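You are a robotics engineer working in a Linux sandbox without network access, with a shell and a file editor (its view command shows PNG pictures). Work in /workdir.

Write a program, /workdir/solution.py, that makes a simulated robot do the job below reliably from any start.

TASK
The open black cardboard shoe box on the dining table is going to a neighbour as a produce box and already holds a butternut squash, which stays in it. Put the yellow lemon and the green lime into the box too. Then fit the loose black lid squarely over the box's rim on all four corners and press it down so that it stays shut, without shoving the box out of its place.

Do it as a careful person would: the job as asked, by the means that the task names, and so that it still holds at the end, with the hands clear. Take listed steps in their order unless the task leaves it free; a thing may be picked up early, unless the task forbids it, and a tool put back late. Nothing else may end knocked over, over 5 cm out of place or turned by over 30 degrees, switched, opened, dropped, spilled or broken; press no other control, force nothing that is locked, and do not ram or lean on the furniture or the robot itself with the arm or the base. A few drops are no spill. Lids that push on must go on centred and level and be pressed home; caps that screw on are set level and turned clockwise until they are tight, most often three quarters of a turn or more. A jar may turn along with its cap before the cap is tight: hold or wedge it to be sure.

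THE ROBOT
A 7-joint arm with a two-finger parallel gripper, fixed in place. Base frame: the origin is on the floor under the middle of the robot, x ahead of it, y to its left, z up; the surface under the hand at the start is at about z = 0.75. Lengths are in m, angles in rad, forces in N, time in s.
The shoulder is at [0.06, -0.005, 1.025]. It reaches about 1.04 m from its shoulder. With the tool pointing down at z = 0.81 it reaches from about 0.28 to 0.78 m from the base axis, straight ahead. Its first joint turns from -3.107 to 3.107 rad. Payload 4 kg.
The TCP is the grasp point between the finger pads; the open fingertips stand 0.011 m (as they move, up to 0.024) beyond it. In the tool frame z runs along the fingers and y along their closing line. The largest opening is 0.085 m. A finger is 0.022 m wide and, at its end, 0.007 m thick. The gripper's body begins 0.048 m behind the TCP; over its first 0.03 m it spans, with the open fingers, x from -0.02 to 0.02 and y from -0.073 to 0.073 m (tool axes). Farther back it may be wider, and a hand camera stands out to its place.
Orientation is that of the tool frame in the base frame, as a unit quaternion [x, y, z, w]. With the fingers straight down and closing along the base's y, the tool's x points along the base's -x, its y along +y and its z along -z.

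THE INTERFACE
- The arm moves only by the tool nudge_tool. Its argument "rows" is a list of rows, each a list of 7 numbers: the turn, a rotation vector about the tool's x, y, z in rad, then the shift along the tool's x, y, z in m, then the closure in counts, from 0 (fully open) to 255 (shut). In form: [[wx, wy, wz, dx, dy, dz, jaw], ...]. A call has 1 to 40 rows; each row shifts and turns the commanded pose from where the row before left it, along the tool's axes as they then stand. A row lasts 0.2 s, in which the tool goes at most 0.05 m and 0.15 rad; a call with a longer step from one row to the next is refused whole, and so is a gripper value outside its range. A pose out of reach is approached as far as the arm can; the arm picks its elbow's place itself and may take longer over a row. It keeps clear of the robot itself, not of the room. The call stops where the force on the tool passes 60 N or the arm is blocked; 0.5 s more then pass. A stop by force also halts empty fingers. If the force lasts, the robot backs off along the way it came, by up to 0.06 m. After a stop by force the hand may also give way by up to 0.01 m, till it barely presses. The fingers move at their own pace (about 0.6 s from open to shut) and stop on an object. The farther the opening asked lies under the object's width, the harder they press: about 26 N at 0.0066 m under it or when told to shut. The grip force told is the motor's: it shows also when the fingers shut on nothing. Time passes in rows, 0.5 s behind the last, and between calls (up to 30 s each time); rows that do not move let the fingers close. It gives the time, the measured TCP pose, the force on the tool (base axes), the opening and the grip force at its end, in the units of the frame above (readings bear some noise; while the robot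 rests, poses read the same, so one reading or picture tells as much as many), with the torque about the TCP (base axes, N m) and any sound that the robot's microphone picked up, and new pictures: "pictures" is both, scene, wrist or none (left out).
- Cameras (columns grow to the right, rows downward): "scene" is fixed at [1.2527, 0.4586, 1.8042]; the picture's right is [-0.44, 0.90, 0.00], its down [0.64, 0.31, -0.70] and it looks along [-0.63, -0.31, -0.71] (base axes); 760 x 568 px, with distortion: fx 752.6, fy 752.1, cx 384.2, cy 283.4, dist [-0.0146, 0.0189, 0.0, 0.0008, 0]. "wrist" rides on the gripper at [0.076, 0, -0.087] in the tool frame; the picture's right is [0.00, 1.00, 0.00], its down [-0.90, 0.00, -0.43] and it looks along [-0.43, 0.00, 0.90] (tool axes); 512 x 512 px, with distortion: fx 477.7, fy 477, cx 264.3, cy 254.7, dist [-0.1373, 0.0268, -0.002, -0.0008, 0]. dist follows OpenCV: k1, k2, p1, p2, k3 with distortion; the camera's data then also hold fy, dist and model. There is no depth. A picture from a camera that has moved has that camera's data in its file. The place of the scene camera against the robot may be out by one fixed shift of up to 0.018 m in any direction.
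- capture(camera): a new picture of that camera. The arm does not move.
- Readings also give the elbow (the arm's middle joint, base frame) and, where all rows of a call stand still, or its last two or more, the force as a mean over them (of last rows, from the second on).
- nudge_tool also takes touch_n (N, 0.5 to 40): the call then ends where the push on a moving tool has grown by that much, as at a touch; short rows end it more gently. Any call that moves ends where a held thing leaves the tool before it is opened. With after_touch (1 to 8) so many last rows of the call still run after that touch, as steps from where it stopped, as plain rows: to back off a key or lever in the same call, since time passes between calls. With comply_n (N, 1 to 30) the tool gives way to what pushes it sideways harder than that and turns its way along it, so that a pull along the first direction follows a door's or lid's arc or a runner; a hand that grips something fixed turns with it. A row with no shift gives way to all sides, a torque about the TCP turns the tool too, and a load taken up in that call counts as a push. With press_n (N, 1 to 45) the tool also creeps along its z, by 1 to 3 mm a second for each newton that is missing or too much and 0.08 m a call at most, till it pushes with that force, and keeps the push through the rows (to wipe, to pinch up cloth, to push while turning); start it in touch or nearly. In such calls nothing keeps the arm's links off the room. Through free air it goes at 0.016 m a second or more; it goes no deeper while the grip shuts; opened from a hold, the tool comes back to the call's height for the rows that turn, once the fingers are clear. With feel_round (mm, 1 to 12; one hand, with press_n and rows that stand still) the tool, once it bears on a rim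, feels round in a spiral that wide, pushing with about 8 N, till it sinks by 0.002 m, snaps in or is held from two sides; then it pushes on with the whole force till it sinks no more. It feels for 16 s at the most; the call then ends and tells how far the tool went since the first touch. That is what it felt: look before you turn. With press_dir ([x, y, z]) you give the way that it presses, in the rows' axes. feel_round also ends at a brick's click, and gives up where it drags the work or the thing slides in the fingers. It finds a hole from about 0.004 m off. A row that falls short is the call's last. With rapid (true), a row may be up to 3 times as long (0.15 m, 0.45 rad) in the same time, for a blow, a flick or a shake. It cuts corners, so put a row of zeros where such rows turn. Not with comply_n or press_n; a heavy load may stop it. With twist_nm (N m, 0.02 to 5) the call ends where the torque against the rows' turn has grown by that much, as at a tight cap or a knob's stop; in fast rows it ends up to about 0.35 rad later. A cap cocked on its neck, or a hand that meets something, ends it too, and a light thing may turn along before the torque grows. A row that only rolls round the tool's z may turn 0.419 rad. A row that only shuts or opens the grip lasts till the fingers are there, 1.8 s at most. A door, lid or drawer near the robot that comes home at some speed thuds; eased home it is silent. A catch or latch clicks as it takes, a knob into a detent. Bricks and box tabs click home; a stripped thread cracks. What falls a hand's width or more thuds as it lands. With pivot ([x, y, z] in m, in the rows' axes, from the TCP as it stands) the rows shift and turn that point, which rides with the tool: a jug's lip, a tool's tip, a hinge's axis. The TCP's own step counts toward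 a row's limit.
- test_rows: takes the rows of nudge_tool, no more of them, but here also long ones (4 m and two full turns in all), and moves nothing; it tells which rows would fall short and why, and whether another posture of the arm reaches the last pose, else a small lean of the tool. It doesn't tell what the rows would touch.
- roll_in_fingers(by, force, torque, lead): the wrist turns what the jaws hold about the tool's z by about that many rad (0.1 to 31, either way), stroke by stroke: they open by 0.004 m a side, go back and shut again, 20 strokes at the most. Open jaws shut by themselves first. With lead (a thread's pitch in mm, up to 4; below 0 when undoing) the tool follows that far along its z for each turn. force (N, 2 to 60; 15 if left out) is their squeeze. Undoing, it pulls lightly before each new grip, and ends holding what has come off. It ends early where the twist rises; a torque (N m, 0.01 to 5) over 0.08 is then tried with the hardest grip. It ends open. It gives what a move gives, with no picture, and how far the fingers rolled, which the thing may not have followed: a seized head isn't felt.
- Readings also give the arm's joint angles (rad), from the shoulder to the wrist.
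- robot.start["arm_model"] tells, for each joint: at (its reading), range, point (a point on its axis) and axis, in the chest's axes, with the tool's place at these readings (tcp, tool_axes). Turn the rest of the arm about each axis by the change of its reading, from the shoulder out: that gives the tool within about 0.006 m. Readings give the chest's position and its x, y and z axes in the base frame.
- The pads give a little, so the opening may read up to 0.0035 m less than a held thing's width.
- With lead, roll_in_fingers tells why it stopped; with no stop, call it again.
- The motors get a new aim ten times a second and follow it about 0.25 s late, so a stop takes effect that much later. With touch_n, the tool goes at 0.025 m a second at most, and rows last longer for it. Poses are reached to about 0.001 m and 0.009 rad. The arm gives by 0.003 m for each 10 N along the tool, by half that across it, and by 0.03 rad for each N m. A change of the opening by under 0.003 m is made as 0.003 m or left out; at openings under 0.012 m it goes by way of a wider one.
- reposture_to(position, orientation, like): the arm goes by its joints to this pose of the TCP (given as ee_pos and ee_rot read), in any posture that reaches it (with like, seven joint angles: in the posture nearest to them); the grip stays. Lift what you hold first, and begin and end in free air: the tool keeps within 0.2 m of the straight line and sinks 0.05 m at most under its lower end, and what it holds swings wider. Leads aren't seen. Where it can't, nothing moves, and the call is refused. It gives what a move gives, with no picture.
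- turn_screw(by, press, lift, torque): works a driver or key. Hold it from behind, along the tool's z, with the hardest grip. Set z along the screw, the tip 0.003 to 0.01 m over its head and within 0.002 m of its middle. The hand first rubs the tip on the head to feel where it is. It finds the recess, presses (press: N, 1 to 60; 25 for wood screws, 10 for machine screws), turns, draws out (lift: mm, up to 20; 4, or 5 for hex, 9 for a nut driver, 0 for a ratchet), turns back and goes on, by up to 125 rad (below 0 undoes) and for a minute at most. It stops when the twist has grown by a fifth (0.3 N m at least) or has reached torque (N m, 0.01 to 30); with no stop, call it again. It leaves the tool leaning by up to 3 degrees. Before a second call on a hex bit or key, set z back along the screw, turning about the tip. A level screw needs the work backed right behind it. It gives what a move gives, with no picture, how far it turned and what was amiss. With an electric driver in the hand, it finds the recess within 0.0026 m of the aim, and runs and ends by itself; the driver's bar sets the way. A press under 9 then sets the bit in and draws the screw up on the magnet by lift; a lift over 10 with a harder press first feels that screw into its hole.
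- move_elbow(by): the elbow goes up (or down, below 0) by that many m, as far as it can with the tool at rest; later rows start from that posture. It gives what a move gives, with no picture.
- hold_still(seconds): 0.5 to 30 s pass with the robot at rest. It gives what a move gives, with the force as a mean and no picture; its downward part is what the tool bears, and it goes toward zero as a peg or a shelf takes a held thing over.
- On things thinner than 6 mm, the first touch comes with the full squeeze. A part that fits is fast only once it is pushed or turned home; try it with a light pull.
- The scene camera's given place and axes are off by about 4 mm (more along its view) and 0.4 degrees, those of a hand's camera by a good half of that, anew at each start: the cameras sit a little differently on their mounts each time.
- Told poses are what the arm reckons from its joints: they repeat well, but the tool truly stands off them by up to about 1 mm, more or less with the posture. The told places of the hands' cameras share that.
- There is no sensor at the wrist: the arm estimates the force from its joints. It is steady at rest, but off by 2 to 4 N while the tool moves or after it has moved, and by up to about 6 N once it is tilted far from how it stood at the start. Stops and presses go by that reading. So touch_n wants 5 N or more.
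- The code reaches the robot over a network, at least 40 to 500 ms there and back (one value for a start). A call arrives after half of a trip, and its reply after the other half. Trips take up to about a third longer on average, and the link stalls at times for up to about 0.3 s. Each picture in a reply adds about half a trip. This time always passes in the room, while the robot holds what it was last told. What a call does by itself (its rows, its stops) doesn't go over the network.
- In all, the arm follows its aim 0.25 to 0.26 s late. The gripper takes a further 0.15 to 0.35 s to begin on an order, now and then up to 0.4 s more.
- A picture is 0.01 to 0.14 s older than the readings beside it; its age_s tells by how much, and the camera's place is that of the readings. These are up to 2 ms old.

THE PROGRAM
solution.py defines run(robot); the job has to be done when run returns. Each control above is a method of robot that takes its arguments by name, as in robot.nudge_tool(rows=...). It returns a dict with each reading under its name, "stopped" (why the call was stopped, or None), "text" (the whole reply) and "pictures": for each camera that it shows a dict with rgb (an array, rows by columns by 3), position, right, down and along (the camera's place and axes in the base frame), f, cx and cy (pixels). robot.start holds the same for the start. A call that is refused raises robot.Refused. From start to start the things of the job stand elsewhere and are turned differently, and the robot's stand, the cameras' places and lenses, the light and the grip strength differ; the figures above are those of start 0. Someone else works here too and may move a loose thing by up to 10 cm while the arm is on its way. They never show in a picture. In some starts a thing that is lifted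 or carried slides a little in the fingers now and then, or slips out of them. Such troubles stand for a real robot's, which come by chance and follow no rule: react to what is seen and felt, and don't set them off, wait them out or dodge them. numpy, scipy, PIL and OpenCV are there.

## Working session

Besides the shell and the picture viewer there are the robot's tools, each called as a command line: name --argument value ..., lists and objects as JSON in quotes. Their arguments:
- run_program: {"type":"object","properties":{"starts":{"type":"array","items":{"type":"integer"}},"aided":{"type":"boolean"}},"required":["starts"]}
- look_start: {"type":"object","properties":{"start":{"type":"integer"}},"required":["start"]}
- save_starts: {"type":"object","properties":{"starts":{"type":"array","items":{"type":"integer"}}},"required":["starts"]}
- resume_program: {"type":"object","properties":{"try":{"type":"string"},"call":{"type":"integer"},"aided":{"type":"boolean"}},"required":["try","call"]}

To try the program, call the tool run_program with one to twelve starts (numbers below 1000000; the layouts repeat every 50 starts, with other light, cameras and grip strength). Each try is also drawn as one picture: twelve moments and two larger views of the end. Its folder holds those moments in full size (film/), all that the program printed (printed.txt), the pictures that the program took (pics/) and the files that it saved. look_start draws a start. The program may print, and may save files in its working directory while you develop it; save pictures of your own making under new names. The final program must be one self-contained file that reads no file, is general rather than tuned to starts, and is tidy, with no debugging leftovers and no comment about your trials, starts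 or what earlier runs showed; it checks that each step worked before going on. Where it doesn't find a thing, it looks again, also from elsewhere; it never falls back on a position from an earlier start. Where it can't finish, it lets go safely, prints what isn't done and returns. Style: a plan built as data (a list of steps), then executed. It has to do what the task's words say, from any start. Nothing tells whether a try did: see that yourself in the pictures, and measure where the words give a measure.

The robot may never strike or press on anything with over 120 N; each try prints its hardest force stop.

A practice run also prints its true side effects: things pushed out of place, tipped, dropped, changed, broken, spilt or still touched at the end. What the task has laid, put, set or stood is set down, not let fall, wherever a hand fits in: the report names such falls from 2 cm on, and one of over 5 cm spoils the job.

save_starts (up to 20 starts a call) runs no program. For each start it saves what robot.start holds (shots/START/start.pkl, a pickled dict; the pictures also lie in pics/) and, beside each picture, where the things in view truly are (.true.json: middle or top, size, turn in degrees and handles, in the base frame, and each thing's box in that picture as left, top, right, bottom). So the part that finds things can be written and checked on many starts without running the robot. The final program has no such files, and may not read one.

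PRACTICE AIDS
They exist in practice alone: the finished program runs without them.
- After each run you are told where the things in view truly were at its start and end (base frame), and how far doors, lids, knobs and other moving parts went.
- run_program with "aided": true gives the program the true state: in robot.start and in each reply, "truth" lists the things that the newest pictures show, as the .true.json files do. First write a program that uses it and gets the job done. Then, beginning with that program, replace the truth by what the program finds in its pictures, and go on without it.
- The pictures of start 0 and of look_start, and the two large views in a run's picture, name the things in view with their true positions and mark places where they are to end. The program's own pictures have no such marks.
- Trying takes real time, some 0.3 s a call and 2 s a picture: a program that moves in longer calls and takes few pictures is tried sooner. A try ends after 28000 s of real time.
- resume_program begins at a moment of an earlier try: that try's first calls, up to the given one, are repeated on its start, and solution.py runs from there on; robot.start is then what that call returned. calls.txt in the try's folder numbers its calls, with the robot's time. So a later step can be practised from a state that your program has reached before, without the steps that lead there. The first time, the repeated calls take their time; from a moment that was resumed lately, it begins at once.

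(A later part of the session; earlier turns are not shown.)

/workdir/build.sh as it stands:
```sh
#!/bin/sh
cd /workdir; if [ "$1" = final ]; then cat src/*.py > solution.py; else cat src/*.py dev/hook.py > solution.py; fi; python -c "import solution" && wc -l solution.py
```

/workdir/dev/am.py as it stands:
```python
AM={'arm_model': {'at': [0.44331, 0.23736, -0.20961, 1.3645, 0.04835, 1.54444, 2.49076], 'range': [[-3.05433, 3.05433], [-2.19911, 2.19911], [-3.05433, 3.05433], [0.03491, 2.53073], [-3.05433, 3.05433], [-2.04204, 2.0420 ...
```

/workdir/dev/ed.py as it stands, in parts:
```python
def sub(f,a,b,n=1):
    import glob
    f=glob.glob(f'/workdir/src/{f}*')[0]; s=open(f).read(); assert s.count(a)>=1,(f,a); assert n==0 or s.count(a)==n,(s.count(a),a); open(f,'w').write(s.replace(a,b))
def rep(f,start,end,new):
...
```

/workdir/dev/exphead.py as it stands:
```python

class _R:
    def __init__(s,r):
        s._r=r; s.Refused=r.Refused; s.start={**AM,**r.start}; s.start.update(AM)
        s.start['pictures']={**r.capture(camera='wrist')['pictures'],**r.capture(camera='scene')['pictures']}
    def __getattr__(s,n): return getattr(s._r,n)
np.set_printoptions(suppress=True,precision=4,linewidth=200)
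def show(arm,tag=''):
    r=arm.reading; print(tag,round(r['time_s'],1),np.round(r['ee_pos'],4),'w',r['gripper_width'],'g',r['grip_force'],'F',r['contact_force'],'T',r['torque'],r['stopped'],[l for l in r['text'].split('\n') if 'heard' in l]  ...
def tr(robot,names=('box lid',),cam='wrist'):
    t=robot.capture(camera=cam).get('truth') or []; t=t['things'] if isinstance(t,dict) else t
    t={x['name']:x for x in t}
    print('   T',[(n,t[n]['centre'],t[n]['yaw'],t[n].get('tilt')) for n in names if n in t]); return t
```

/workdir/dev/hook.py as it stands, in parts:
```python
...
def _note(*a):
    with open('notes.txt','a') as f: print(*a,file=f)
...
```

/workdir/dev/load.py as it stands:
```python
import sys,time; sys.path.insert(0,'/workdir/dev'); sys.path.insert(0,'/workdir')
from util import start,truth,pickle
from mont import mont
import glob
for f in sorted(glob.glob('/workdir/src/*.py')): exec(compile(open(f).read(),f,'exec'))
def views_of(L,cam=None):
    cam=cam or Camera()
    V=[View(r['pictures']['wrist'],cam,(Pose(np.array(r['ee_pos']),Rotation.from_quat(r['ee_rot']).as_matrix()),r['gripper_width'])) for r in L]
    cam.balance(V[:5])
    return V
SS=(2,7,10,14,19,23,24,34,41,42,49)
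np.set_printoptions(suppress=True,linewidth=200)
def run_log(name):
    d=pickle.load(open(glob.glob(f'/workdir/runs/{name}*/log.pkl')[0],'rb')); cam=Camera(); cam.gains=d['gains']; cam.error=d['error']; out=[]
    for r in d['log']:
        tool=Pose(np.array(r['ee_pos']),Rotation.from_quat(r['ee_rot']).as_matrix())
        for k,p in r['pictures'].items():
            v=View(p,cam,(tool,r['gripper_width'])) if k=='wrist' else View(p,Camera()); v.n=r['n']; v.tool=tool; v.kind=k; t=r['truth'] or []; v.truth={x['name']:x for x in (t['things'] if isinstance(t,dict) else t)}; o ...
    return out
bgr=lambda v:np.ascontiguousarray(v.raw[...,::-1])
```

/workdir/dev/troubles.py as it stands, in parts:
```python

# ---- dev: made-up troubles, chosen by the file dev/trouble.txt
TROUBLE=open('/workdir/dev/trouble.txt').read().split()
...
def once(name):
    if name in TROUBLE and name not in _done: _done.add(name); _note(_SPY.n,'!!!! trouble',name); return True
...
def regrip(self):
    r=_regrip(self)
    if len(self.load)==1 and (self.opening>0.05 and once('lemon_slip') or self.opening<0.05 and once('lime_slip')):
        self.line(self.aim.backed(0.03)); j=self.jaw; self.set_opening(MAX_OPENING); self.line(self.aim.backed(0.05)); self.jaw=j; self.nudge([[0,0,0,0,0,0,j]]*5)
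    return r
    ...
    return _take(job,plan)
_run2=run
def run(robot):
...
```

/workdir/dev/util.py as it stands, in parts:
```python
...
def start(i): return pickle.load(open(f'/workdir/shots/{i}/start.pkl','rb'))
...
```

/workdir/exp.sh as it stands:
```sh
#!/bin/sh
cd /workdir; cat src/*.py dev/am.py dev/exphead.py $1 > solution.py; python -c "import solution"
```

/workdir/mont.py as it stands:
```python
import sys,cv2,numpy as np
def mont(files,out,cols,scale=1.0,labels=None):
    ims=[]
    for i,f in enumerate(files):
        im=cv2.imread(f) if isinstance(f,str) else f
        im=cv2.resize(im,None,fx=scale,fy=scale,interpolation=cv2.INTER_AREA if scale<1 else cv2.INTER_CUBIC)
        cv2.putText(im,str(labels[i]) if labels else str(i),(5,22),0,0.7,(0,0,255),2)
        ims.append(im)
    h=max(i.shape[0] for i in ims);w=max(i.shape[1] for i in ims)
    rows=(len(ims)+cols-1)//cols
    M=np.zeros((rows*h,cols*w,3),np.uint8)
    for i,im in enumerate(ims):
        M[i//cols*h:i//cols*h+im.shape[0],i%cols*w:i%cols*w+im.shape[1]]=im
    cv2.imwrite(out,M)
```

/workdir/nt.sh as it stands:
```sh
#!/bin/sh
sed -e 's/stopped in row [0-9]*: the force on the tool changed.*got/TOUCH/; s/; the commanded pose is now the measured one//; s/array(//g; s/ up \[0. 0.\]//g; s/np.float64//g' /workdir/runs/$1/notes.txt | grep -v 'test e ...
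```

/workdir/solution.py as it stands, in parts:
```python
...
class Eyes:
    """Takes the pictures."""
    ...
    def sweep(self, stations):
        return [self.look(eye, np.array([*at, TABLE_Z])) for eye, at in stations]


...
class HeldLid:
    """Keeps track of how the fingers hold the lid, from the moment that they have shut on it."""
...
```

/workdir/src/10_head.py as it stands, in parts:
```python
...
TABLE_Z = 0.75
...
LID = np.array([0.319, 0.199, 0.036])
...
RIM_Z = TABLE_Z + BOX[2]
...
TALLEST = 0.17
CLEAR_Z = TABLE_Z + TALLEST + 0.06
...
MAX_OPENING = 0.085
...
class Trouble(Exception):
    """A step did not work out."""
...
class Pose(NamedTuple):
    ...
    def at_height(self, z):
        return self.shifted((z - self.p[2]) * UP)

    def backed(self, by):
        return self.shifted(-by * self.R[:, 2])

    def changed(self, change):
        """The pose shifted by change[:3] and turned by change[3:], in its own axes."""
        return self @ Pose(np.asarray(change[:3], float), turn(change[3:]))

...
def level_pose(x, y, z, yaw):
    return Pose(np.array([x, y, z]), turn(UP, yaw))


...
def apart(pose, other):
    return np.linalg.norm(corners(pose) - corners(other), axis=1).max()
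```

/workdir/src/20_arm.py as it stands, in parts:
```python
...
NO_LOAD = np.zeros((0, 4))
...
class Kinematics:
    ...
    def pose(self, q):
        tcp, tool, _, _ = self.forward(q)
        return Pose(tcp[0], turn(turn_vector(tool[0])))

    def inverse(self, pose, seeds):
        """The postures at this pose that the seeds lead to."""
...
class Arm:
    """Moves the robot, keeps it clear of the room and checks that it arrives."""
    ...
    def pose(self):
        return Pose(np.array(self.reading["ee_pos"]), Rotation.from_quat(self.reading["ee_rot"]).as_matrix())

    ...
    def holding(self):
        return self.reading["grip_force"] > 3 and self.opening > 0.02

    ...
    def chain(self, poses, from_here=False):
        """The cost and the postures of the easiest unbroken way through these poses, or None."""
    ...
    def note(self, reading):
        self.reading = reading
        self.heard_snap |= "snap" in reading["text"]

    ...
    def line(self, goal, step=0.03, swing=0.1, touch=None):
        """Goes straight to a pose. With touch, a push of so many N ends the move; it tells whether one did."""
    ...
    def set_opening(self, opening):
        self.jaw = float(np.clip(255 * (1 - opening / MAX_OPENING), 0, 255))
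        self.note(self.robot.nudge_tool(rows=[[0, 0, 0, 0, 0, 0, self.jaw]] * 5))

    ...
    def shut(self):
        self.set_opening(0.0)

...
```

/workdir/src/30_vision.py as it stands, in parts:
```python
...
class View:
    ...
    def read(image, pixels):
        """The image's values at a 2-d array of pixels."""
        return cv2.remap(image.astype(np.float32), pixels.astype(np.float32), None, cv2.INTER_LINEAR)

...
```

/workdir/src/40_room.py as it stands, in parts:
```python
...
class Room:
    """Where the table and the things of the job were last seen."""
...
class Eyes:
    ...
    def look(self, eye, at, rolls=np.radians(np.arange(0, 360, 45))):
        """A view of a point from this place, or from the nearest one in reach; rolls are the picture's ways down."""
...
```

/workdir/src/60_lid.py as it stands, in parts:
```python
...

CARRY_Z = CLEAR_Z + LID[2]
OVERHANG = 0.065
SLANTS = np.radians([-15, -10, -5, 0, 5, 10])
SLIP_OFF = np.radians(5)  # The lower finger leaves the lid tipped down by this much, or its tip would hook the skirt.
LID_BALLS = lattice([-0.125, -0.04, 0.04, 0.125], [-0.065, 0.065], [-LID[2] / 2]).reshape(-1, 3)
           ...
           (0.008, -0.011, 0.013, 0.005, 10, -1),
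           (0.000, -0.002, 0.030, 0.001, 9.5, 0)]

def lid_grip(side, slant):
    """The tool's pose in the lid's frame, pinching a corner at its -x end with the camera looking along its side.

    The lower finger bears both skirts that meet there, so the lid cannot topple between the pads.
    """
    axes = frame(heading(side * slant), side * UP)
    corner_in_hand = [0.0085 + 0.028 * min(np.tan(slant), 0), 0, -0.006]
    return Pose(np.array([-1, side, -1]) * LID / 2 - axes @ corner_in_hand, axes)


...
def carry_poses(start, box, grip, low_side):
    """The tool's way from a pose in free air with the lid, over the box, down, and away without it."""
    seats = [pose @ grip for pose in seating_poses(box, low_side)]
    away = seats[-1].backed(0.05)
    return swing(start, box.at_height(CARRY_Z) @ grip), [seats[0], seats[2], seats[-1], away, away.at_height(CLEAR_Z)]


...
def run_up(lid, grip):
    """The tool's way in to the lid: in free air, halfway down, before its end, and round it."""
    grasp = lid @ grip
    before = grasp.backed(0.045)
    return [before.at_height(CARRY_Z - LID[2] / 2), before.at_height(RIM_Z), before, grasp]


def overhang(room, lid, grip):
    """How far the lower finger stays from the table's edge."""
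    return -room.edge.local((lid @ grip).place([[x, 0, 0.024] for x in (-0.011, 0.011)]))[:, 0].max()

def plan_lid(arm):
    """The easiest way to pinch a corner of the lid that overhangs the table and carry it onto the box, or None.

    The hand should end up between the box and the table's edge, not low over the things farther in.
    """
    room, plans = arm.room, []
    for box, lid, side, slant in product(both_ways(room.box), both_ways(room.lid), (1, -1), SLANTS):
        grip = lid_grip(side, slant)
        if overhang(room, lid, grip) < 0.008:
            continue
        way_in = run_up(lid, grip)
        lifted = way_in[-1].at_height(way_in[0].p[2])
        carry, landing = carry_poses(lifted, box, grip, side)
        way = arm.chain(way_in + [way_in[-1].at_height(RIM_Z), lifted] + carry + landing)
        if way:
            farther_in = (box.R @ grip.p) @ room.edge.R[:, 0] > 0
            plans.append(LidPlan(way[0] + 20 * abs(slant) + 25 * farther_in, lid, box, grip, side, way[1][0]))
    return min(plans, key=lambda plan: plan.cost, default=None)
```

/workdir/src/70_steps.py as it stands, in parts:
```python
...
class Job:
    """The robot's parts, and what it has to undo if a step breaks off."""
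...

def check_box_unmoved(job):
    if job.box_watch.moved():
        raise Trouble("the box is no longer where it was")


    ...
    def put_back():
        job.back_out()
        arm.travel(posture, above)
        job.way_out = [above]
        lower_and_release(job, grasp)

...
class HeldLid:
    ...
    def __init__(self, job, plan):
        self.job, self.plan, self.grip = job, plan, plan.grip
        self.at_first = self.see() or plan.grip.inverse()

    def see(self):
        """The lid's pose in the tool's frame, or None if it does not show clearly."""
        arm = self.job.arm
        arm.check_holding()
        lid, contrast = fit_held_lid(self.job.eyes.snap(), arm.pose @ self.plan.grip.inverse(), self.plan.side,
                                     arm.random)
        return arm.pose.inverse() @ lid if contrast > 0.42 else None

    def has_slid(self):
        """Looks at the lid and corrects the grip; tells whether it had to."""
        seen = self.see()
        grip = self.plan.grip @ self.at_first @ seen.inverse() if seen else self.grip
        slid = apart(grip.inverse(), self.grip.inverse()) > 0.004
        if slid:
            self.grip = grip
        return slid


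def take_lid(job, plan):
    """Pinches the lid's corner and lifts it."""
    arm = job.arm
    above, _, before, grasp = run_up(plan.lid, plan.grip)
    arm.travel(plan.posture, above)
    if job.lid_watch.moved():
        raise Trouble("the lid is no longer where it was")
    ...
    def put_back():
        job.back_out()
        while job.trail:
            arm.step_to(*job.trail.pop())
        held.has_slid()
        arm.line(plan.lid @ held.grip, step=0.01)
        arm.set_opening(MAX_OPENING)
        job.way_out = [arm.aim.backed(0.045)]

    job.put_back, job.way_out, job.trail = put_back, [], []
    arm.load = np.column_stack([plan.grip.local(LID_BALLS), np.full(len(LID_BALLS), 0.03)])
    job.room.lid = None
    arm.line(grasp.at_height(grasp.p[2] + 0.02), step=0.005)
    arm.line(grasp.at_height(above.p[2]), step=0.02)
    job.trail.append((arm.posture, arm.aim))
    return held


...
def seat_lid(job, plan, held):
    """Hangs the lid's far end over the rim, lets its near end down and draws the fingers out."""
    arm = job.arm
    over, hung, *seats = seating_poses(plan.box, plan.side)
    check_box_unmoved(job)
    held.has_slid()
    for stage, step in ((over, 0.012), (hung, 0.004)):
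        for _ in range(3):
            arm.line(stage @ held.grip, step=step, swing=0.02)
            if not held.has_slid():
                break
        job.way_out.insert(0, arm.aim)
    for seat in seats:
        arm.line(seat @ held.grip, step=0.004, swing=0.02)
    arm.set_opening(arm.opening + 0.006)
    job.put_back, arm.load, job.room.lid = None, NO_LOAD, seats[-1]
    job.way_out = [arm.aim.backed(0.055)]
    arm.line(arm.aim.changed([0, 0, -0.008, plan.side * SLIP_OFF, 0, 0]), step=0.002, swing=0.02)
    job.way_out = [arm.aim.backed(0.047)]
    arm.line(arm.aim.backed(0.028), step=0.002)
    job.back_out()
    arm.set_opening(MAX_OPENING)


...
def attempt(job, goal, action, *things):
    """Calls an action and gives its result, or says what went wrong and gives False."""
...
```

resume_program --try "043_start38" --call 182 --aided true

```text
start 38: the program ran to its end; ended at 384 s after 40 calls; force stops 0; side effects: shoe box/cap is still touched; picture: runs/045_start38/film.png
truly, at the start (base frame, m): lemon middle [0.841, -0.104, 0.778], turned 14.0 degrees; shoe box middle [0.55, 0.16, 0.808], turned -90.0 degrees; lime middle [0.729, 0.171, 0.773], turned -125.0 degrees; box lid middle [0.45, 0.49, 0.768], turned 180.0 degrees; butternut squash middle [0.585, 0.158, 0.804], turned -90.0 degrees
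truly, at the end (base frame, m): lemon middle [0.515, 0.09, 0.782], turned 170.0 degrees; shoe box middle [0.55, 0.16, 0.808], turned -90.0 degrees; lime middle [0.492, 0.185, 0.777], turned 6.0 degrees; box lid middle [0.445, 0.494, 0.914], turned -180.0 degrees; napkin middle [0.57, 0.719, 0.752], its own corners [[0.657, 0.833, 0.751], [0.65, 0.833, 0.752], [0.653, 0.826, 0.753], [0.656, 0.823, 0.754]], 26% lying open
346.0 0.768 0.0356 21.2 [2.7, 0.6, 0.5] [0.01, 0.26, -0.1]   T [('box lid', [0.457, 0.491, 0.768], 180.0, 0)]
349.7 0.788 0.0356 20.7 [2.4, 1.1, -0.3] [0.07, 0.24, -0.01]   T [('box lid', [0.456, 0.491, 0.787], 180.0, 0)]
352.3 0.809 0.0356 21.1 [3.0, -0.5, -1.5] [0.0, 0.15, -0.02]   T [('box lid', [0.457, 0.491, 0.808], 180.0, 0)]
354.9 0.828 0.0356 20.7 [2.2, 2.1, -1.5] [0.22, 0.22, -0.38]   T [('box lid', [0.456, 0.491, 0.828], 180.0, 0)]
357.2 0.848 0.0356 20.5 [2.8, 2.0, -1.6] [0.1, 0.12, -0.35]   T [('box lid', [0.456, 0.491, 0.847], 180.0, 0)]
359.9 0.868 0.0356 20.9 [3.8, 1.6, -1.4] [0.16, 0.23, -0.19]   T [('box lid', [0.457, 0.49, 0.867], 180.0, 1)]
362.4 0.888 0.0389 20.4 [2.5, 0.9, -1.2] [0.25, 0.13, -0.2]   T [('box lid', [0.448, 0.492, 0.831], 179.0, 20)]
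365.0 0.909 0.0389 20.7 [3.4, 0.0, -1.7] [0.06, 0.08, 0.06]   T [('box lid', [0.448, 0.492, 0.851], 179.0, 20)]
367.6 0.928 0.0389 20.6 [2.8, 0.8, -2.0] [0.2, 0.15, -0.09]   T [('box lid', [0.445, 0.494, 0.854], -180.0, 26)]
369.9 0.948 0.0389 21.2 [2.2, 0.6, -0.4] [0.17, 0.39, -0.2]   T [('box lid', [0.445, 0.494, 0.874], -180.0, 26)]
372.5 0.968 0.0389 20.7 [3.5, 0.6, -0.6] [-0.01, 0.41, -0.06]   T [('box lid', [0.445, 0.494, 0.894], -180.0, 26)]
375.2 0.989 0.0389 20.9 [1.9, 0.7, -0.7] [0.05, 0.3, -0.26]   T [('box lid', [0.445, 0.494, 0.914], -180.0, 26)]
379.4 0.988 0.0389 20.8 [1.9, 0.7, -0.7] [0.04, 0.29, -0.27]   T [('box lid', [0.445, 0.494, 0.914], -180.0, 26)]
383.8 0.988 0.0389 21.4 [2.0, 0.6, -0.8] [0.03, 0.28, -0.27]   T [('box lid', [0.445, 0.494, 0.914], -180.0, 26)]
```

```bash
cd /workdir && cat > /tmp/e1.py <<'E'
DX,DZ=[float(v) for v in open('/tmp/par.txt').read().split()]
def run(robot):
    robot=_R(robot); job=Job(robot); arm=job.arm
    N=('box lid',)
    def st(): print(round(arm.reading['time_s'],1),round(arm.pose.p[2],3),arm.opening, arm.reading['grip_force'],end=''); tr(robot,N)
    g=arm.aim.changed([DX,0,0.045+DZ,0,0,0])
    arm.line(g,step=0.01); arm.shut(); st()
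    arm.line(g.at_height(g.p[2]+0.02),step=0.005)
    for z in (0.86,0.90,0.95,1.0):
        arm.line(g.at_height(z),step=0.02); st()
    for i in range(2):
        arm.note(robot.hold_still(seconds=5)); st()
E
echo "0.003 0.0" > /tmp/par.txt; ./exp.sh /tmp/e1.py
```

```text
(no output)
```

resume_program --try "043_start38" --call 178 --aided true

```text
start 38: the program ran to its end; ended at 371 s after 24 calls; force stops 0; side effects: shoe box/cap is still touched; picture: runs/046_start38/film.png
truly, at the start (base frame, m): lemon middle [0.841, -0.104, 0.778], turned 14.0 degrees; shoe box middle [0.55, 0.16, 0.808], turned -90.0 degrees; lime middle [0.729, 0.171, 0.773], turned -125.0 degrees; box lid middle [0.45, 0.49, 0.768], turned 180.0 degrees; butternut squash middle [0.585, 0.158, 0.804], turned -90.0 degrees
truly, at the end (base frame, m): lemon middle [0.515, 0.09, 0.782], turned 170.0 degrees; shoe box middle [0.55, 0.16, 0.808], turned -90.0 degrees; lime middle [0.492, 0.185, 0.777], turned 6.0 degrees; box lid middle [0.448, 0.49, 0.932], turned 180.0 degrees; napkin middle [0.57, 0.719, 0.752], its own corners [[0.657, 0.833, 0.751], [0.65, 0.833, 0.752], [0.653, 0.826, 0.753], [0.656, 0.823, 0.754]], 26% lying open
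truly, parts that move: dial turns from 0 (shut) to 355 (open) degrees: 0 at the start, 0 to 0 on the way, 0 at the end
346.3 0.768 0.0356 20.8   T [('box lid', [0.457, 0.491, 0.768], 180.0, 0)]
350.9 0.86 0.0356 20.6   T [('box lid', [0.457, 0.491, 0.859], 180.0, 0)]
353.2 0.9 0.0383 21.0   T [('box lid', [0.446, 0.491, 0.836], 179.0, 23)]
355.5 0.95 0.0383 20.8   T [('box lid', [0.446, 0.491, 0.886], 179.0, 23)]
357.6 1.0 0.0381 21.0   T [('box lid', [0.448, 0.49, 0.932], 179.0, 25)]
363.9 1.0 0.0381 20.7   T [('box lid', [0.448, 0.49, 0.932], 180.0, 25)]
370.2 1.0 0.0381 21.1   T [('box lid', [0.448, 0.49, 0.932], 180.0, 25)]
```

```bash
cd /workdir && echo "0.0 0.010" > /tmp/par.txt
```

```text
(no output)
```

resume_program --try "043_start38" --call 178 --aided true

```text
start 38: the program ran to its end; ended at 371 s after 24 calls; force stops 0; side effects: shoe box/cap is still touched; picture: runs/047_start38/film.png
truly, at the start (base frame, m): lemon middle [0.841, -0.104, 0.778], turned 14.0 degrees; shoe box middle [0.55, 0.16, 0.808], turned -90.0 degrees; lime middle [0.729, 0.171, 0.773], turned -125.0 degrees; box lid middle [0.45, 0.49, 0.768], turned 180.0 degrees; butternut squash middle [0.585, 0.158, 0.804], turned -90.0 degrees
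truly, at the end (base frame, m): lemon middle [0.515, 0.09, 0.782], turned 170.0 degrees; shoe box middle [0.55, 0.16, 0.808], turned -90.0 degrees; lime middle [0.492, 0.185, 0.777], turned 6.0 degrees; box lid middle [0.457, 0.491, 0.999], turned 180.0 degrees; napkin middle [0.57, 0.719, 0.752], its own corners [[0.657, 0.833, 0.751], [0.65, 0.833, 0.752], [0.653, 0.826, 0.753], [0.656, 0.823, 0.754]], 26% lying open
346.5 0.768 0.0356 20.8   T [('box lid', [0.457, 0.491, 0.768], 180.0, 0)]
351.1 0.86 0.0356 20.8   T [('box lid', [0.457, 0.491, 0.859], 180.0, 0)]
353.3 0.9 0.0356 20.5   T [('box lid', [0.457, 0.491, 0.899], 180.0, 0)]
355.4 0.95 0.0356 20.8   T [('box lid', [0.457, 0.491, 0.949], 180.0, 0)]
357.6 1.0 0.0356 21.1   T [('box lid', [0.457, 0.491, 0.999], 180.0, 0)]
363.9 1.0 0.0356 21.2   T [('box lid', [0.457, 0.491, 0.999], 180.0, 0)]
370.2 1.0 0.0356 20.7   T [('box lid', [0.457, 0.491, 0.999], 180.0, 0)]
```

```bash
cd /workdir && echo "0.0 0.004" > /tmp/par.txt
```

```text
(no output)
```

resume_program --try "043_start38" --call 178 --aided true

```text
start 38: the program ran to its end; ended at 371 s after 24 calls; force stops 0; side effects: shoe box/cap is still touched; picture: runs/048_start38/film.png
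truly, at the start (base frame, m): lemon middle [0.841, -0.104, 0.778], turned 14.0 degrees; shoe box middle [0.55, 0.16, 0.808], turned -90.0 degrees; lime middle [0.729, 0.171, 0.773], turned -125.0 degrees; box lid middle [0.45, 0.49, 0.768], turned 180.0 degrees; butternut squash middle [0.585, 0.158, 0.804], turned -90.0 degrees
truly, at the end (base frame, m): lemon middle [0.515, 0.09, 0.782], turned 170.0 degrees; shoe box middle [0.55, 0.16, 0.808], turned -90.0 degrees; lime middle [0.492, 0.185, 0.777], turned 6.0 degrees; box lid middle [0.457, 0.491, 0.999], turned 180.0 degrees; napkin middle [0.57, 0.719, 0.752], its own corners [[0.657, 0.833, 0.751], [0.65, 0.833, 0.752], [0.653, 0.826, 0.753], [0.656, 0.823, 0.754]], 26% lying open
346.3 0.768 0.0356 21.1   T [('box lid', [0.457, 0.491, 0.768], 180.0, 0)]
350.9 0.86 0.0356 21.1   T [('box lid', [0.457, 0.491, 0.859], 180.0, 0)]
353.2 0.9 0.0356 20.9   T [('box lid', [0.457, 0.491, 0.899], 180.0, 0)]
355.3 0.95 0.0356 21.1   T [('box lid', [0.457, 0.491, 0.949], 180.0, 0)]
357.5 1.0 0.0356 20.9   T [('box lid', [0.457, 0.491, 0.999], 180.0, 0)]
363.8 1.0 0.0356 21.1   T [('box lid', [0.457, 0.491, 0.999], 180.0, 0)]
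370.1 1.0 0.0356 20.3   T [('box lid', [0.457, 0.491, 0.999], 180.0, 0)]
```

```bash
cd /workdir && echo "0.0 0.007" > /tmp/par.txt
```

```text
(no output)
```

resume_program --try "043_start38" --call 178 --aided true

```text
start 38: the program ran to its end; ended at 371 s after 24 calls; force stops 0; side effects: shoe box/cap is still touched; picture: runs/049_start38/film.png
truly, at the start (base frame, m): lemon middle [0.841, -0.104, 0.778], turned 14.0 degrees; shoe box middle [0.55, 0.16, 0.808], turned -90.0 degrees; lime middle [0.729, 0.171, 0.773], turned -125.0 degrees; box lid middle [0.45, 0.49, 0.768], turned 180.0 degrees; butternut squash middle [0.585, 0.158, 0.804], turned -90.0 degrees
truly, at the end (base frame, m): lemon middle [0.515, 0.09, 0.782], turned 170.0 degrees; shoe box middle [0.55, 0.16, 0.808], turned -90.0 degrees; lime middle [0.492, 0.185, 0.777], turned 6.0 degrees; box lid middle [0.456, 0.491, 0.999], turned 180.0 degrees; napkin middle [0.57, 0.719, 0.752], its own corners [[0.657, 0.833, 0.751], [0.65, 0.833, 0.752], [0.653, 0.826, 0.753], [0.656, 0.823, 0.754]], 26% lying open
346.5 0.768 0.0356 21.1   T [('box lid', [0.457, 0.491, 0.768], 180.0, 0)]
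351.1 0.86 0.0356 21.1   T [('box lid', [0.457, 0.491, 0.859], 180.0, 0)]
353.3 0.9 0.0356 20.9   T [('box lid', [0.456, 0.491, 0.899], 180.0, 0)]
355.4 0.95 0.0356 21.1   T [('box lid', [0.456, 0.491, 0.949], 180.0, 0)]
357.6 1.0 0.0356 20.9   T [('box lid', [0.456, 0.491, 0.999], 180.0, 0)]
363.9 1.0 0.0356 21.1   T [('box lid', [0.456, 0.491, 0.999], 180.0, 0)]
370.2 1.0 0.0356 20.3   T [('box lid', [0.456, 0.491, 0.999], 180.0, 0)]
```

```bash
cd /workdir && echo "0.0 0.014" > /tmp/par.txt
```

```text
(no output)
```

resume_program --try "043_start38" --call 178 --aided true

```text
start 38: the program ran to its end; ended at 371 s after 24 calls; force stops 0; side effects: shoe box/cap is still touched; picture: runs/050_start38/film.png
truly, at the start (base frame, m): lemon middle [0.841, -0.104, 0.778], turned 14.0 degrees; shoe box middle [0.55, 0.16, 0.808], turned -90.0 degrees; lime middle [0.729, 0.171, 0.773], turned -125.0 degrees; box lid middle [0.45, 0.49, 0.768], turned 180.0 degrees; butternut squash middle [0.585, 0.158, 0.804], turned -90.0 degrees
truly, at the end (base frame, m): lemon middle [0.515, 0.09, 0.782], turned 170.0 degrees; shoe box middle [0.55, 0.16, 0.808], turned -90.0 degrees; lime middle [0.492, 0.185, 0.777], turned 6.0 degrees; box lid middle [0.454, 0.489, 0.96], turned 179.0 degrees; napkin middle [0.57, 0.719, 0.752], its own corners [[0.657, 0.833, 0.751], [0.65, 0.833, 0.752], [0.653, 0.826, 0.753], [0.656, 0.823, 0.754]], 26% lying open
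346.3 0.768 0.0356 21.1   T [('box lid', [0.457, 0.491, 0.768], 180.0, 0)]
350.9 0.86 0.0375 21.1   T [('box lid', [0.453, 0.488, 0.82], 178.0, 18)]
353.2 0.899 0.0375 20.9   T [('box lid', [0.453, 0.488, 0.859], 178.0, 18)]
355.3 0.949 0.0375 21.1   T [('box lid', [0.453, 0.488, 0.909], 178.0, 18)]
357.5 1.0 0.0375 20.9   T [('box lid', [0.453, 0.488, 0.959], 178.0, 18)]
363.8 1.0 0.0375 21.1   T [('box lid', [0.453, 0.488, 0.959], 178.0, 17)]
370.1 1.0 0.0375 21.4   T [('box lid', [0.454, 0.489, 0.96], 179.0, 17)]
```

```bash
cd /workdir && cat > /tmp/a.py <<'E'
import pickle,glob,numpy as np
from scipy.spatial.transform import Rotation
for f in sorted(glob.glob('/workdir/runs/0[2-4]*/log.pkl')):
    try: d=pickle.load(open(f,'rb'))
    except Exception: continue
    out=[]
    for r in d['log']:
        if 0.03<r['gripper_width']<0.042 and abs(Rotation.from_quat(r['ee_rot']).as_matrix()[2,2])<0.4:
            t=r.get('truth') or []; t=t['things'] if isinstance(t,dict) else t
            t=[x for x in t if x['name']=='box lid']
            out.append((round(r['gripper_width']*1000,1),t[0].get('tilt') if t else None))
    if out and np.ptp([o[0] for o in out])>0.15: print(f.split('/')[-2],out)
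    elif out: print(f.split('/')[-2],out[0][0],end=' | ')
E
python /tmp/a.py
```

```text
022_start10 35.6 | 022_start15 35.6 | 022_start19 35.7 | 022_start20 35.5 | 022_start23 35.5 | 022_start34 35.7 | 022_start37 35.5 | 022_start7 [(35.7, 0), (35.7, 0), (36.0, 4), (36.0, 4), (36.0, 12), (36.0, 12), (36.0, 11), (36.0, 12), (36.0, 12), (36.0, 12), (36.0, 12), (36.0, 12), (35.7, 11), (35.7, 11), (35.7, 9), (35.7, 9)]
026_start19 35.7 | 026_start34 35.7 | 026_start54 35.5 | 026_start55 35.7 | 026_start56 35.6 | 026_start7 35.7 | 027_start23 35.5 | 027_start51 35.5 | 027_start58 35.6 | 027_start61 35.6 | 027_start62 [(35.7, 0), (36.5, 6), (36.5, 11), (36.5, 12), (36.5, 11)]
027_start63 35.6 | 027_start66 35.5 | 027_start67 35.5 | 027_start68 35.6 | 027_start71 35.6 | 027_start72 35.6 | 027_start75 35.5 | 033_start1002 35.5 | 033_start10027 35.6 | 033_start101 35.7 | 033_start117 35.7 | 033_start123433 [(35.6, None), (38.5, None), (38.5, None), (38.0, None)]
033_start184 35.6 | 033_start2006 35.7 | 033_start223 35.6 | 033_start349 35.5 | 033_start500038 35.7 | 033_start5012 35.5 | 033_start999944 35.6 | 040_start103 35.6 | 040_start108 35.6 | 040_start111 35.5 | 040_start134 35.5 | 040_start216 35.5 | 040_start320 35.6 | 040_start425 35.7 | 040_start529 35.6 | 040_start741 35.7 | 040_start845 35.6 | 040_start947 35.6 | 041_start20 35.5 | 041_start636 35.5 | 042_start20 35.5 | 042_start636 35.5 | 043_start12 35.6 | 043_start19 35.7 | 043_start27 35.6 | 043_start3 35.6 | 043_start33 35.7 | 043_start38 [(35.6, 0), (38.1, 24)]
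043_start44 35.6 | 043_start7 35.7 | 
```

```bash
cd /workdir && ./nt.sh 033_start123433 200 | grep -v fit_blocks | sed -n '/plan_lid/,$p'; cat runs/033_start123433/printed.txt; cat > /tmp/a.py <<'E'
exec(open('/workdir/dev/load.py').read())
import pickle
S=[]
for name in ('033_start123433','027_start62'):
    V=run_log(name)
    s=[v for v in V if v.kind=='wrist' and abs(v.tool.R[2,2])<0.4]
    print([(v.n,v.tool.p) for v in s])
    S.append([bgr(v) for v in s][-4:])
cv2.imwrite('/workdir/v/droop.png',cv2.resize(np.vstack([np.hstack(r) for r in S]),None,fx=0.7,fy=0.7))
E
python /tmp/a.py
```

```text
113 plan_lid ((16.1), 1, [1., 0., 0.]), '[0.4011 0.4392 0.786 ] yaw -0.0', '[0.5005 0.1089 0.866 ] yaw 90.0')
121 fit_held_lid (0.66, [-2.8, -1.6]))
125 fit_held_lid (0.62, [-1.3, -1.8]))
139 fit_held_lid (0.52, [ -1.8, -39.8]))
142 fit_held_lid (0.59, [ -3.2, -40.6]))
145 fit_held_lid (0.65, [ -2.3, -40. ]))
167 see_lid_on_box ('[0.5004 0.1181 0.8856] yaw 89.8 up [-0.2  6.6]', [34., 33., -2., -3.]))
167 == lay the lid on the box True 317
186 see_lid_on_box ('[0.5005 0.108  0.872 ] yaw 90.3 up [-0.5  0.3]', [4., 2., 2., 0.]))
186 == fit the lid over all four corners True 346
193 nudge_tool 359 [0.5   0.108 0.894] w 0.0 F [1.2, 0.3, 4.5] TOUCH []
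194 nudge_tool 363 [0.501 0.108 0.893] w 0.0 F [-5.2, 0.5, 34.3] None ['heard: snap']
203 see_lid_on_box ('[0.5013 0.108  0.8709] yaw 90.3 up [-0.3  0.3]', [ 2.,  1.,  0., -0.]))
203 == press the lid shut True 375
rss 269 cpu 38
The lemon and the lime are in the box, and its lid is shut.
[(121, array([0.2026, 0.5298, 0.7688])), (125, array([0.2477, 0.53  , 0.7686])), (139, array([ 0.4092, -0.0452,  0.998 ])), (142, array([ 0.3966, -0.028 ,  0.9676])), (145, array([ 0.3962, -0.0284,  0.9245]))]
[(121, array([0.2556, 0.4698, 0.7681])), (125, array([0.2972, 0.4847, 0.7686])), (139, array([0.6416, 0.2104, 0.998 ])), (142, array([0.6539, 0.1948, 0.9671])), (145, array([0.6539, 0.1948, 0.9667])), (148, array([0.654 , 0.1948, 0.9656]))]
```

View /workdir/v/droop.png

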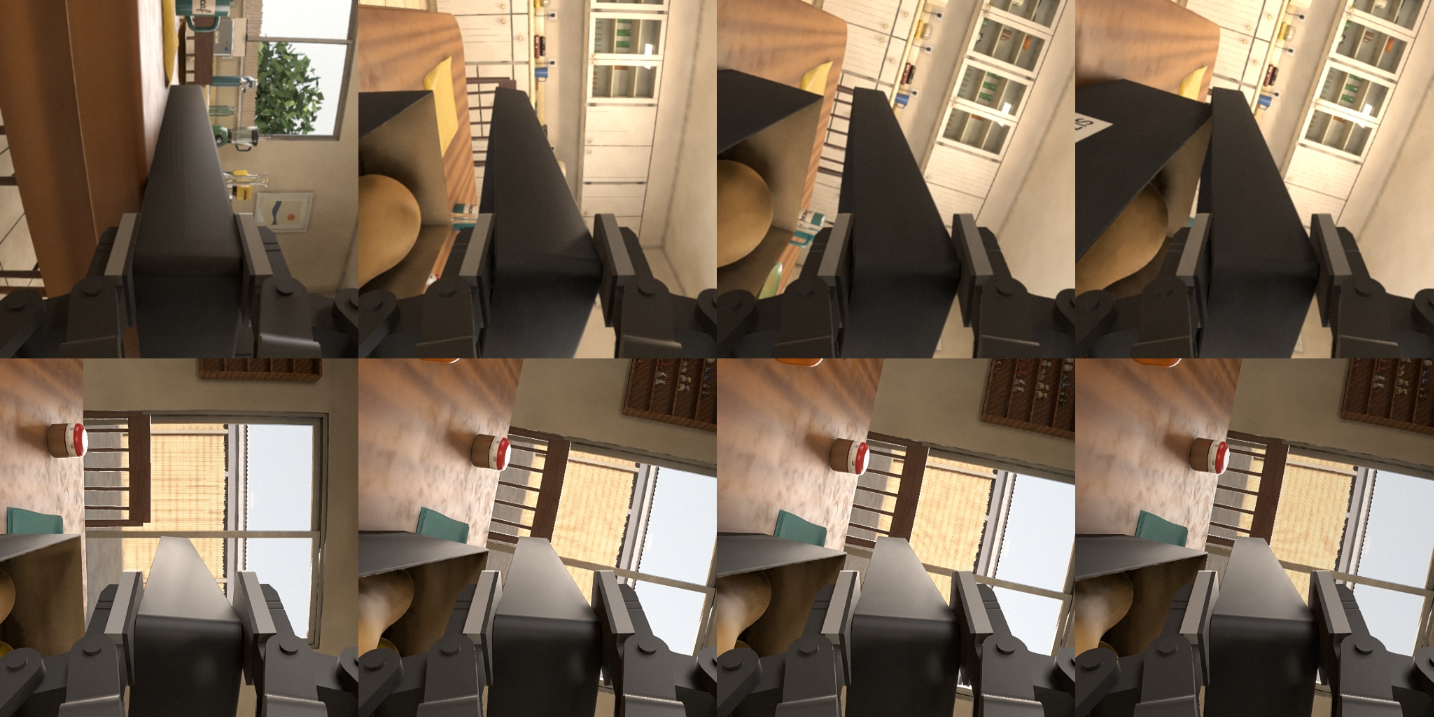

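```bash
cd /workdir && cp -r src /tmp/src_043 && cat dev/ed.py && cat > /tmp/ed1.py <<'E'
import sys; sys.path.insert(0,'/workdir/dev')
def rep(f,a,b):
    s=open('/workdir/src/'+f).read(); assert s.count(a)==1,(f,a,s.count(a)); open('/workdir/src/'+f,'w').write(s.replace(a,b))
rep('60_lid.py','CARRY_Z = CLEAR_Z + LID[2]\n','CARRY_Z = TABLE_Z + TALLEST + 0.18  # A lid that tips in the fingers still clears everything from here.\n')
rep('60_lid.py','0, -0.006]','0, -0.011]')
rep('60_lid.py','(0.000, -0.002, 0.030, 0.001, 9.5, 0)]','(0.000, -0.002, 0.030, 0.001, 9.7, 0)]')
rep('60_lid.py','''    """The tool's way in to the lid: in free air, halfway down, before its end, and round it."""
    grasp = lid @ grip
    before = grasp.backed(0.045)
    return [before.at_height(CARRY_Z - LID[2] / 2), before.at_height(RIM_Z), before, grasp]''','''    """The tool's way in to the lid: in free air, halfway down, before its end, and round it."""
    grasp = lid @ grip
    before = grasp.backed(0.05)
    return [before.at_height(CLEAR_Z), before.at_height(RIM_Z), before, grasp]


def lift_off(grasp):
    """The tool's way straight up with the lid."""
    return [grasp.at_height(z) for z in (RIM_Z, CLEAR_Z, CARRY_Z - LID[2] / 2)]''')
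rep('60_lid.py','''        way_in = run_up(lid, grip)
        lifted = way_in[-1].at_height(way_in[0].p[2])
        carry, landing = carry_poses(lifted, box, grip, side)
        way = arm.chain(way_in + [way_in[-1].at_height(RIM_Z), lifted] + carry + landing)
''','''        taking = run_up(lid, grip) + lift_off(lid @ grip)
        carry, landing = carry_poses(taking[-1], box, grip, side)
        way = arm.chain(taking + carry + landing)
''')
rep('60_lid.py','away = seats[-1].backed(0.05)','away = seats[-1].backed(0.055)')
rep('70_steps.py','''        self.at_first = self.see() or plan.grip.inverse()
''','''        self.at_first = self.see() or plan.grip.inverse()
        self.thickness = job.arm.opening
''')
rep('70_steps.py','''        seen = self.see()
        grip = self.plan.grip @ self.at_first @ seen.inverse() if seen else self.grip
        slid = apart(grip.inverse(), self.grip.inverse()) > 0.004
        if slid:
            self.grip = grip
        return slid
''','''        seen = self.see()
        grip = self.plan.grip @ self.at_first @ seen.inverse() if seen else self.grip
        tilt = np.arccos(min(grip.R[:, 1] @ self.plan.grip.R[:, 1], 1))
        if self.is_tipped() and (not seen or tilt > MOST_TILT):
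            raise Trouble("the lid has tipped in the fingers")
        slid = apart(grip.inverse(), self.grip.inverse()) > 0.004
        if slid:
            self.grip = grip
        return slid

    def is_tipped(self):
        """A lid that tips wedges the fingers apart."""
        return self.job.arm.opening > self.thickness + 0.001
''')
rep('60_lid.py','SLIP_OFF =','MOST_TILT = np.radians(11)\nSLIP_OFF =')
rep('70_steps.py','''        held.has_slid()
        arm.line(plan.lid @ held.grip, step=0.01)
        arm.set_opening(MAX_OPENING)
        job.way_out = [arm.aim.backed(0.045)]
''','''        if held.is_tipped():
            held.grip = plan.grip
        else:
            held.has_slid()
        arm.line(plan.lid @ held.grip, step=0.01)
        arm.set_opening(MAX_OPENING)
        job.way_out = [arm.aim.backed(0.05)]
''')
rep('70_steps.py','''    arm.line(grasp.at_height(above.p[2]), step=0.02)
    job.trail.append((arm.posture, arm.aim))
    return held''','''    arm.line(lift_off(grasp)[-1], step=0.02)
    held.has_slid()
    job.trail.append((arm.posture, arm.aim))
    return held''')
rep('70_steps.py','''    check_box_unmoved(job)
    held.has_slid()
    for stage''','''    held.has_slid()
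    check_box_unmoved(job)
    job.way_out = [arm.aim]
    for stage''')
rep('70_steps.py','''    job.way_out = [arm.aim.backed(0.055)]''','''    job.way_out = [arm.aim.backed(0.06)]''')
rep('70_steps.py','''    job.way_out = [arm.aim.backed(0.047)]
    arm.line(arm.aim.backed(0.028), step=0.002)''','''    job.way_out = [arm.aim.backed(0.052)]
    arm.line(arm.aim.backed(0.033), step=0.002)''')
E
python /tmp/ed1.py && ./build.sh && ls dev && grep -n "plan_lid" -r dev/*.py /tmp/*.py | head
```

```text
def sub(f,a,b,n=1):
    import glob
    f=glob.glob(f'/workdir/src/{f}*')[0]; s=open(f).read(); assert s.count(a)>=1,(f,a); assert n==0 or s.count(a)==n,(s.count(a),a); open(f,'w').write(s.replace(a,b))
def rep(f,start,end,new):
    import glob
    f=glob.glob(f'/workdir/src/{f}*')[0]; s=open(f).read(); i=s.index(start); j=s.index(end,i+1) if end else len(s); open(f,'w').write(s[:i]+new+s[j:])
1893 solution.py
am.py
base0.py
collect.py
ed.py
exphead.py
fake.py
hook.py
kin0.py
lidonly.py
load.py
plan0.py
show.py
t1.py
t2.py
t3.py
t4.py
t5.py
t6.py
trouble.txt
troubles.py
util.py
dev/hook.py:40:_wrap('plan_lid',lambda r,*a:r and (round(r.cost,1),r.side,np.round(r.grip.R[:,2],2),_P(r.lid),_P(r.box)))
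/tmp/c1.py:9:    n=int([l for l in notes.split('\n') if 'plan_lid' in l][0].split()[0])
/tmp/c3.py:6:    ns=[int(l.split()[0]) for l in N.split('\n') if 'plan_lid' in l]
```

```bash
cd /workdir && cat > /tmp/ed2.py <<'E'
import sys; sys.path.insert(0,'/workdir/dev')
from ed import sub
sub('70','''        put_back, self.put_back = self.put_back, None
        if put_back and self.arm.regrip():
            put_back()
        self.arm.load = NO_LOAD
''','''        if self.put_back and self.arm.regrip():
            self.put_back()
        self.put_back, self.arm.load = None, NO_LOAD
''')
sub('70','''        if attempt(job, step.goal, step.action, *step.things) is False:
            attempt(job, "let go", Job.let_go)
        elif attempt(job, step.goal, step.check, *step.things):
            return True
    return False
''','''        if attempt(job, step.goal, step.action, *step.things) is not False:
            if attempt(job, step.goal, step.check, *step.things):
                return True
        elif all(attempt(job, "let go", Job.let_go) is False for _ in range(3)):
            break
    return False
''')
sub('10','''    """A step did not work out."""
''','''    """A step did not work out."""


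class NoWay(Trouble):
    """The arm cannot get to a place; it stands in free air."""
''')
sub('20','raise Trouble("the arm finds no clear way")','raise NoWay("the arm finds no clear way")')
sub('40','raise Trouble("the camera cannot get there")','raise NoWay("the camera cannot get there")')
sub('40','''        return [self.look(eye, np.array([*at, TABLE_Z])) for eye, at in stations]
''','''        """The views from those of the stations that the arm gets to."""
        views = []
        for eye, at in stations:
            with suppress(NoWay):
                views.append(self.look(eye, np.array([*at, TABLE_Z])))
        return views
''')
sub('40','((0.30, 0.15, 1.40), (0.38, 0.15))','((0.42, 0.15, 1.35), (0.38, 0.15))')
sub('10','from functools import reduce\n','from contextlib import suppress\nfrom functools import reduce\n')
sub('10','from scipy.spatial import cKDTree\n','')
sub('10','''@ way)



def corners''','''@ way)


def corners''')
sub('10','''axis=1).max()
''','''axis=1).max()

''')
E
python /tmp/ed2.py; grep -n cKDTree src/*.py; cat dev/fake.py | head -30; cat dev/t6.py | head -30
```

```text
import sys; sys.path.insert(0,'dev')
from util import *
exec(open('dev/t4.py').read().split("def cyl")[0])
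for s,side,aside,slant in ((34,1,.04,-20),(23,1,.04,-10),(23,-1,.04,-20),(49,1,.04,10)):
    arm,room,B=setup(s); lid=room.lid
    grip=lid_grip(side,aside,np.radians(slant))
    g=lid@grip; pre=g.backed(0.035); up=lid.at_height(CARRY_Z)@grip
    a,b=carry_poses(up,room.box,grip,side); P=[pre.at_height(up.p[2]),pre.at_height(.88),pre,g,g.at_height(.88),up]+a+b
    for n in range(len(P),5,-1):
        w=arm.chain(P[:n])
        if w: break
    print(s,side,slant,n,len(P))
    for p,q in list(zip(P,w[1]))[2::2]: print('  ',np.round(p.p,2),np.round(q,2),np.round(arm.clearance(q),3),'elbow',np.round(arm.kinematics.links(q)[0][0,7],2),'wrist',np.round(p.backed(WRIST_BACK).p,2))
    print('   seat',np.round(arm.chain(a[-1:]+b)[1][0],2))
```

```bash
cd /workdir && cat > /tmp/a.py <<'E'
exec(open('/workdir/dev/load.py').read())
class Rb: pass
rb=Rb(); rb.start=start(2)
for bx in (0.5,0.55,0.6):
  for by in (0.06,0.11,0.16):
    room=Room(); room.edge=level_pose(bx-0.195,0,TABLE_Z,0); room.box=level_pose(bx,by,RIM_Z,np.pi/2); room.lid=level_pose(bx-0.1,by+0.33,TABLE_Z+LID[2],0)
    out=[]
    for seed in range(2):
        arm=Arm(rb,room); arm.random=np.random.default_rng(seed); t=time.time()
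        p=plan_lid(arm)
        out.append(p and (round(float(p.cost),1),p.side,np.round(p.grip.R[:,2],2).tolist(),round(np.degrees(p.box.yaw)),round(time.time()-t,1)))
    print(bx,by,out,flush=True)
E
python /tmp/a.py; ./nt.sh 043_start38 400 | grep survey;  ./nt.sh 043_start7 400 | grep survey
```

```text
0.5 0.06 [(18.9, 1, [1.0, 0.0, 0.0], 90, 4.6), (18.9, 1, [1.0, 0.0, 0.0], 90, 4.5)]
0.5 0.11 [(17.6, 1, [1.0, 0.0, 0.0], 90, 5.6), (17.7, 1, [1.0, 0.0, 0.0], 90, 5.5)]
0.5 0.16 [(17.0, 1, [1.0, 0.0, 0.0], 90, 4.7), (17.0, 1, [1.0, 0.0, 0.0], 90, 4.9)]
0.55 0.06 [(13.9, 1, [1.0, 0.0, 0.0], 90, 4.2), (13.9, 1, [1.0, 0.0, 0.0], 90, 4.2)]
0.55 0.11 [(12.8, 1, [1.0, 0.0, 0.0], 90, 4.3), (12.7, 1, [1.0, 0.0, 0.0], 90, 4.2)]
0.55 0.16 [(12.3, 1, [1.0, 0.0, 0.0], 90, 3.6), (12.4, 1, [1.0, 0.0, 0.0], 90, 3.6)]
0.6 0.06 [(11.5, 1, [1.0, 0.0, 0.0], 90, 3.1), (11.7, 1, [1.0, 0.0, 0.0], 90, 3.1)]
0.6 0.11 [(10.1, 1, [1.0, 0.0, 0.0], 90, 3.7), (10.1, 1, [1.0, 0.0, 0.0], 90, 3.7)]
0.6 0.16 [(9.5, 1, [1.0, 0.0, 0.0], 90, 3.5), (9.5, 1, [1.0, 0.0, 0.0], 90, 3.5)]
```

```bash
cd /workdir && python - <<'E'
s=open('dev/troubles.py').read()
s=s[:s.index('_run2=run')]
s+='''
def tip(arm,by=0.0032):
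    arm.set_opening(0.036+by); arm.shut(); _note(_SPY.n,'tipped: opening',arm.opening); _SPY.capture(camera='wrist')
_slid=HeldLid.has_slid
def slid(self):
    z=self.job.arm.pose.p[2]; y=self.job.arm.pose.p[1]
    if z>1.05 and y>0.3 and once('tip_lift') or z>1.05 and y<0.3 and once('tip_box') or 0.94<z<1.0 and once('tip_over'): tip(self.job.arm)
    return _slid(self)
HeldLid.has_slid=slid
_ml=measure_lid
def measure_lid(job):
    if once('wide'): _note('wide views',len(job.eyes.sweep(Eyes.WIDER_SWEEP)))
    return _ml(job)
_run2=run
def run(robot):
    global TROUBLE
    rows=[l.split() for l in open('/workdir/dev/trouble.txt').read().strip().split('\\n')]
    t=robot.start['truth']; t=t['things'] if isinstance(t,dict) else t
    x=[k for k in t if k['name']=='lemon'][0]['centre']
    TROUBLE=min(rows,key=lambda r:np.hypot(float(r[0])-x[0],float(r[1])-x[1]))[2:]
    _run2(robot)
'''
open('dev/troubles.py','w').write(s)
open('dev/trouble.txt','w').write('''0.841 -0.104 lid_in
0.855 -0.11 tip_lift wide
0.829 -0.093 tip_box
0.737 -0.021 tip_over wide
0.879 -0.043 box_late
0.834 -0.101 lid_side
0.835 -0.061 lid_out
0.834 -0.133 tip_lift tip_box
''')
E
./build.sh; cat dev/troubles.py >> solution.py; python -c "import solution"
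```

```text
1902 solution.py
```

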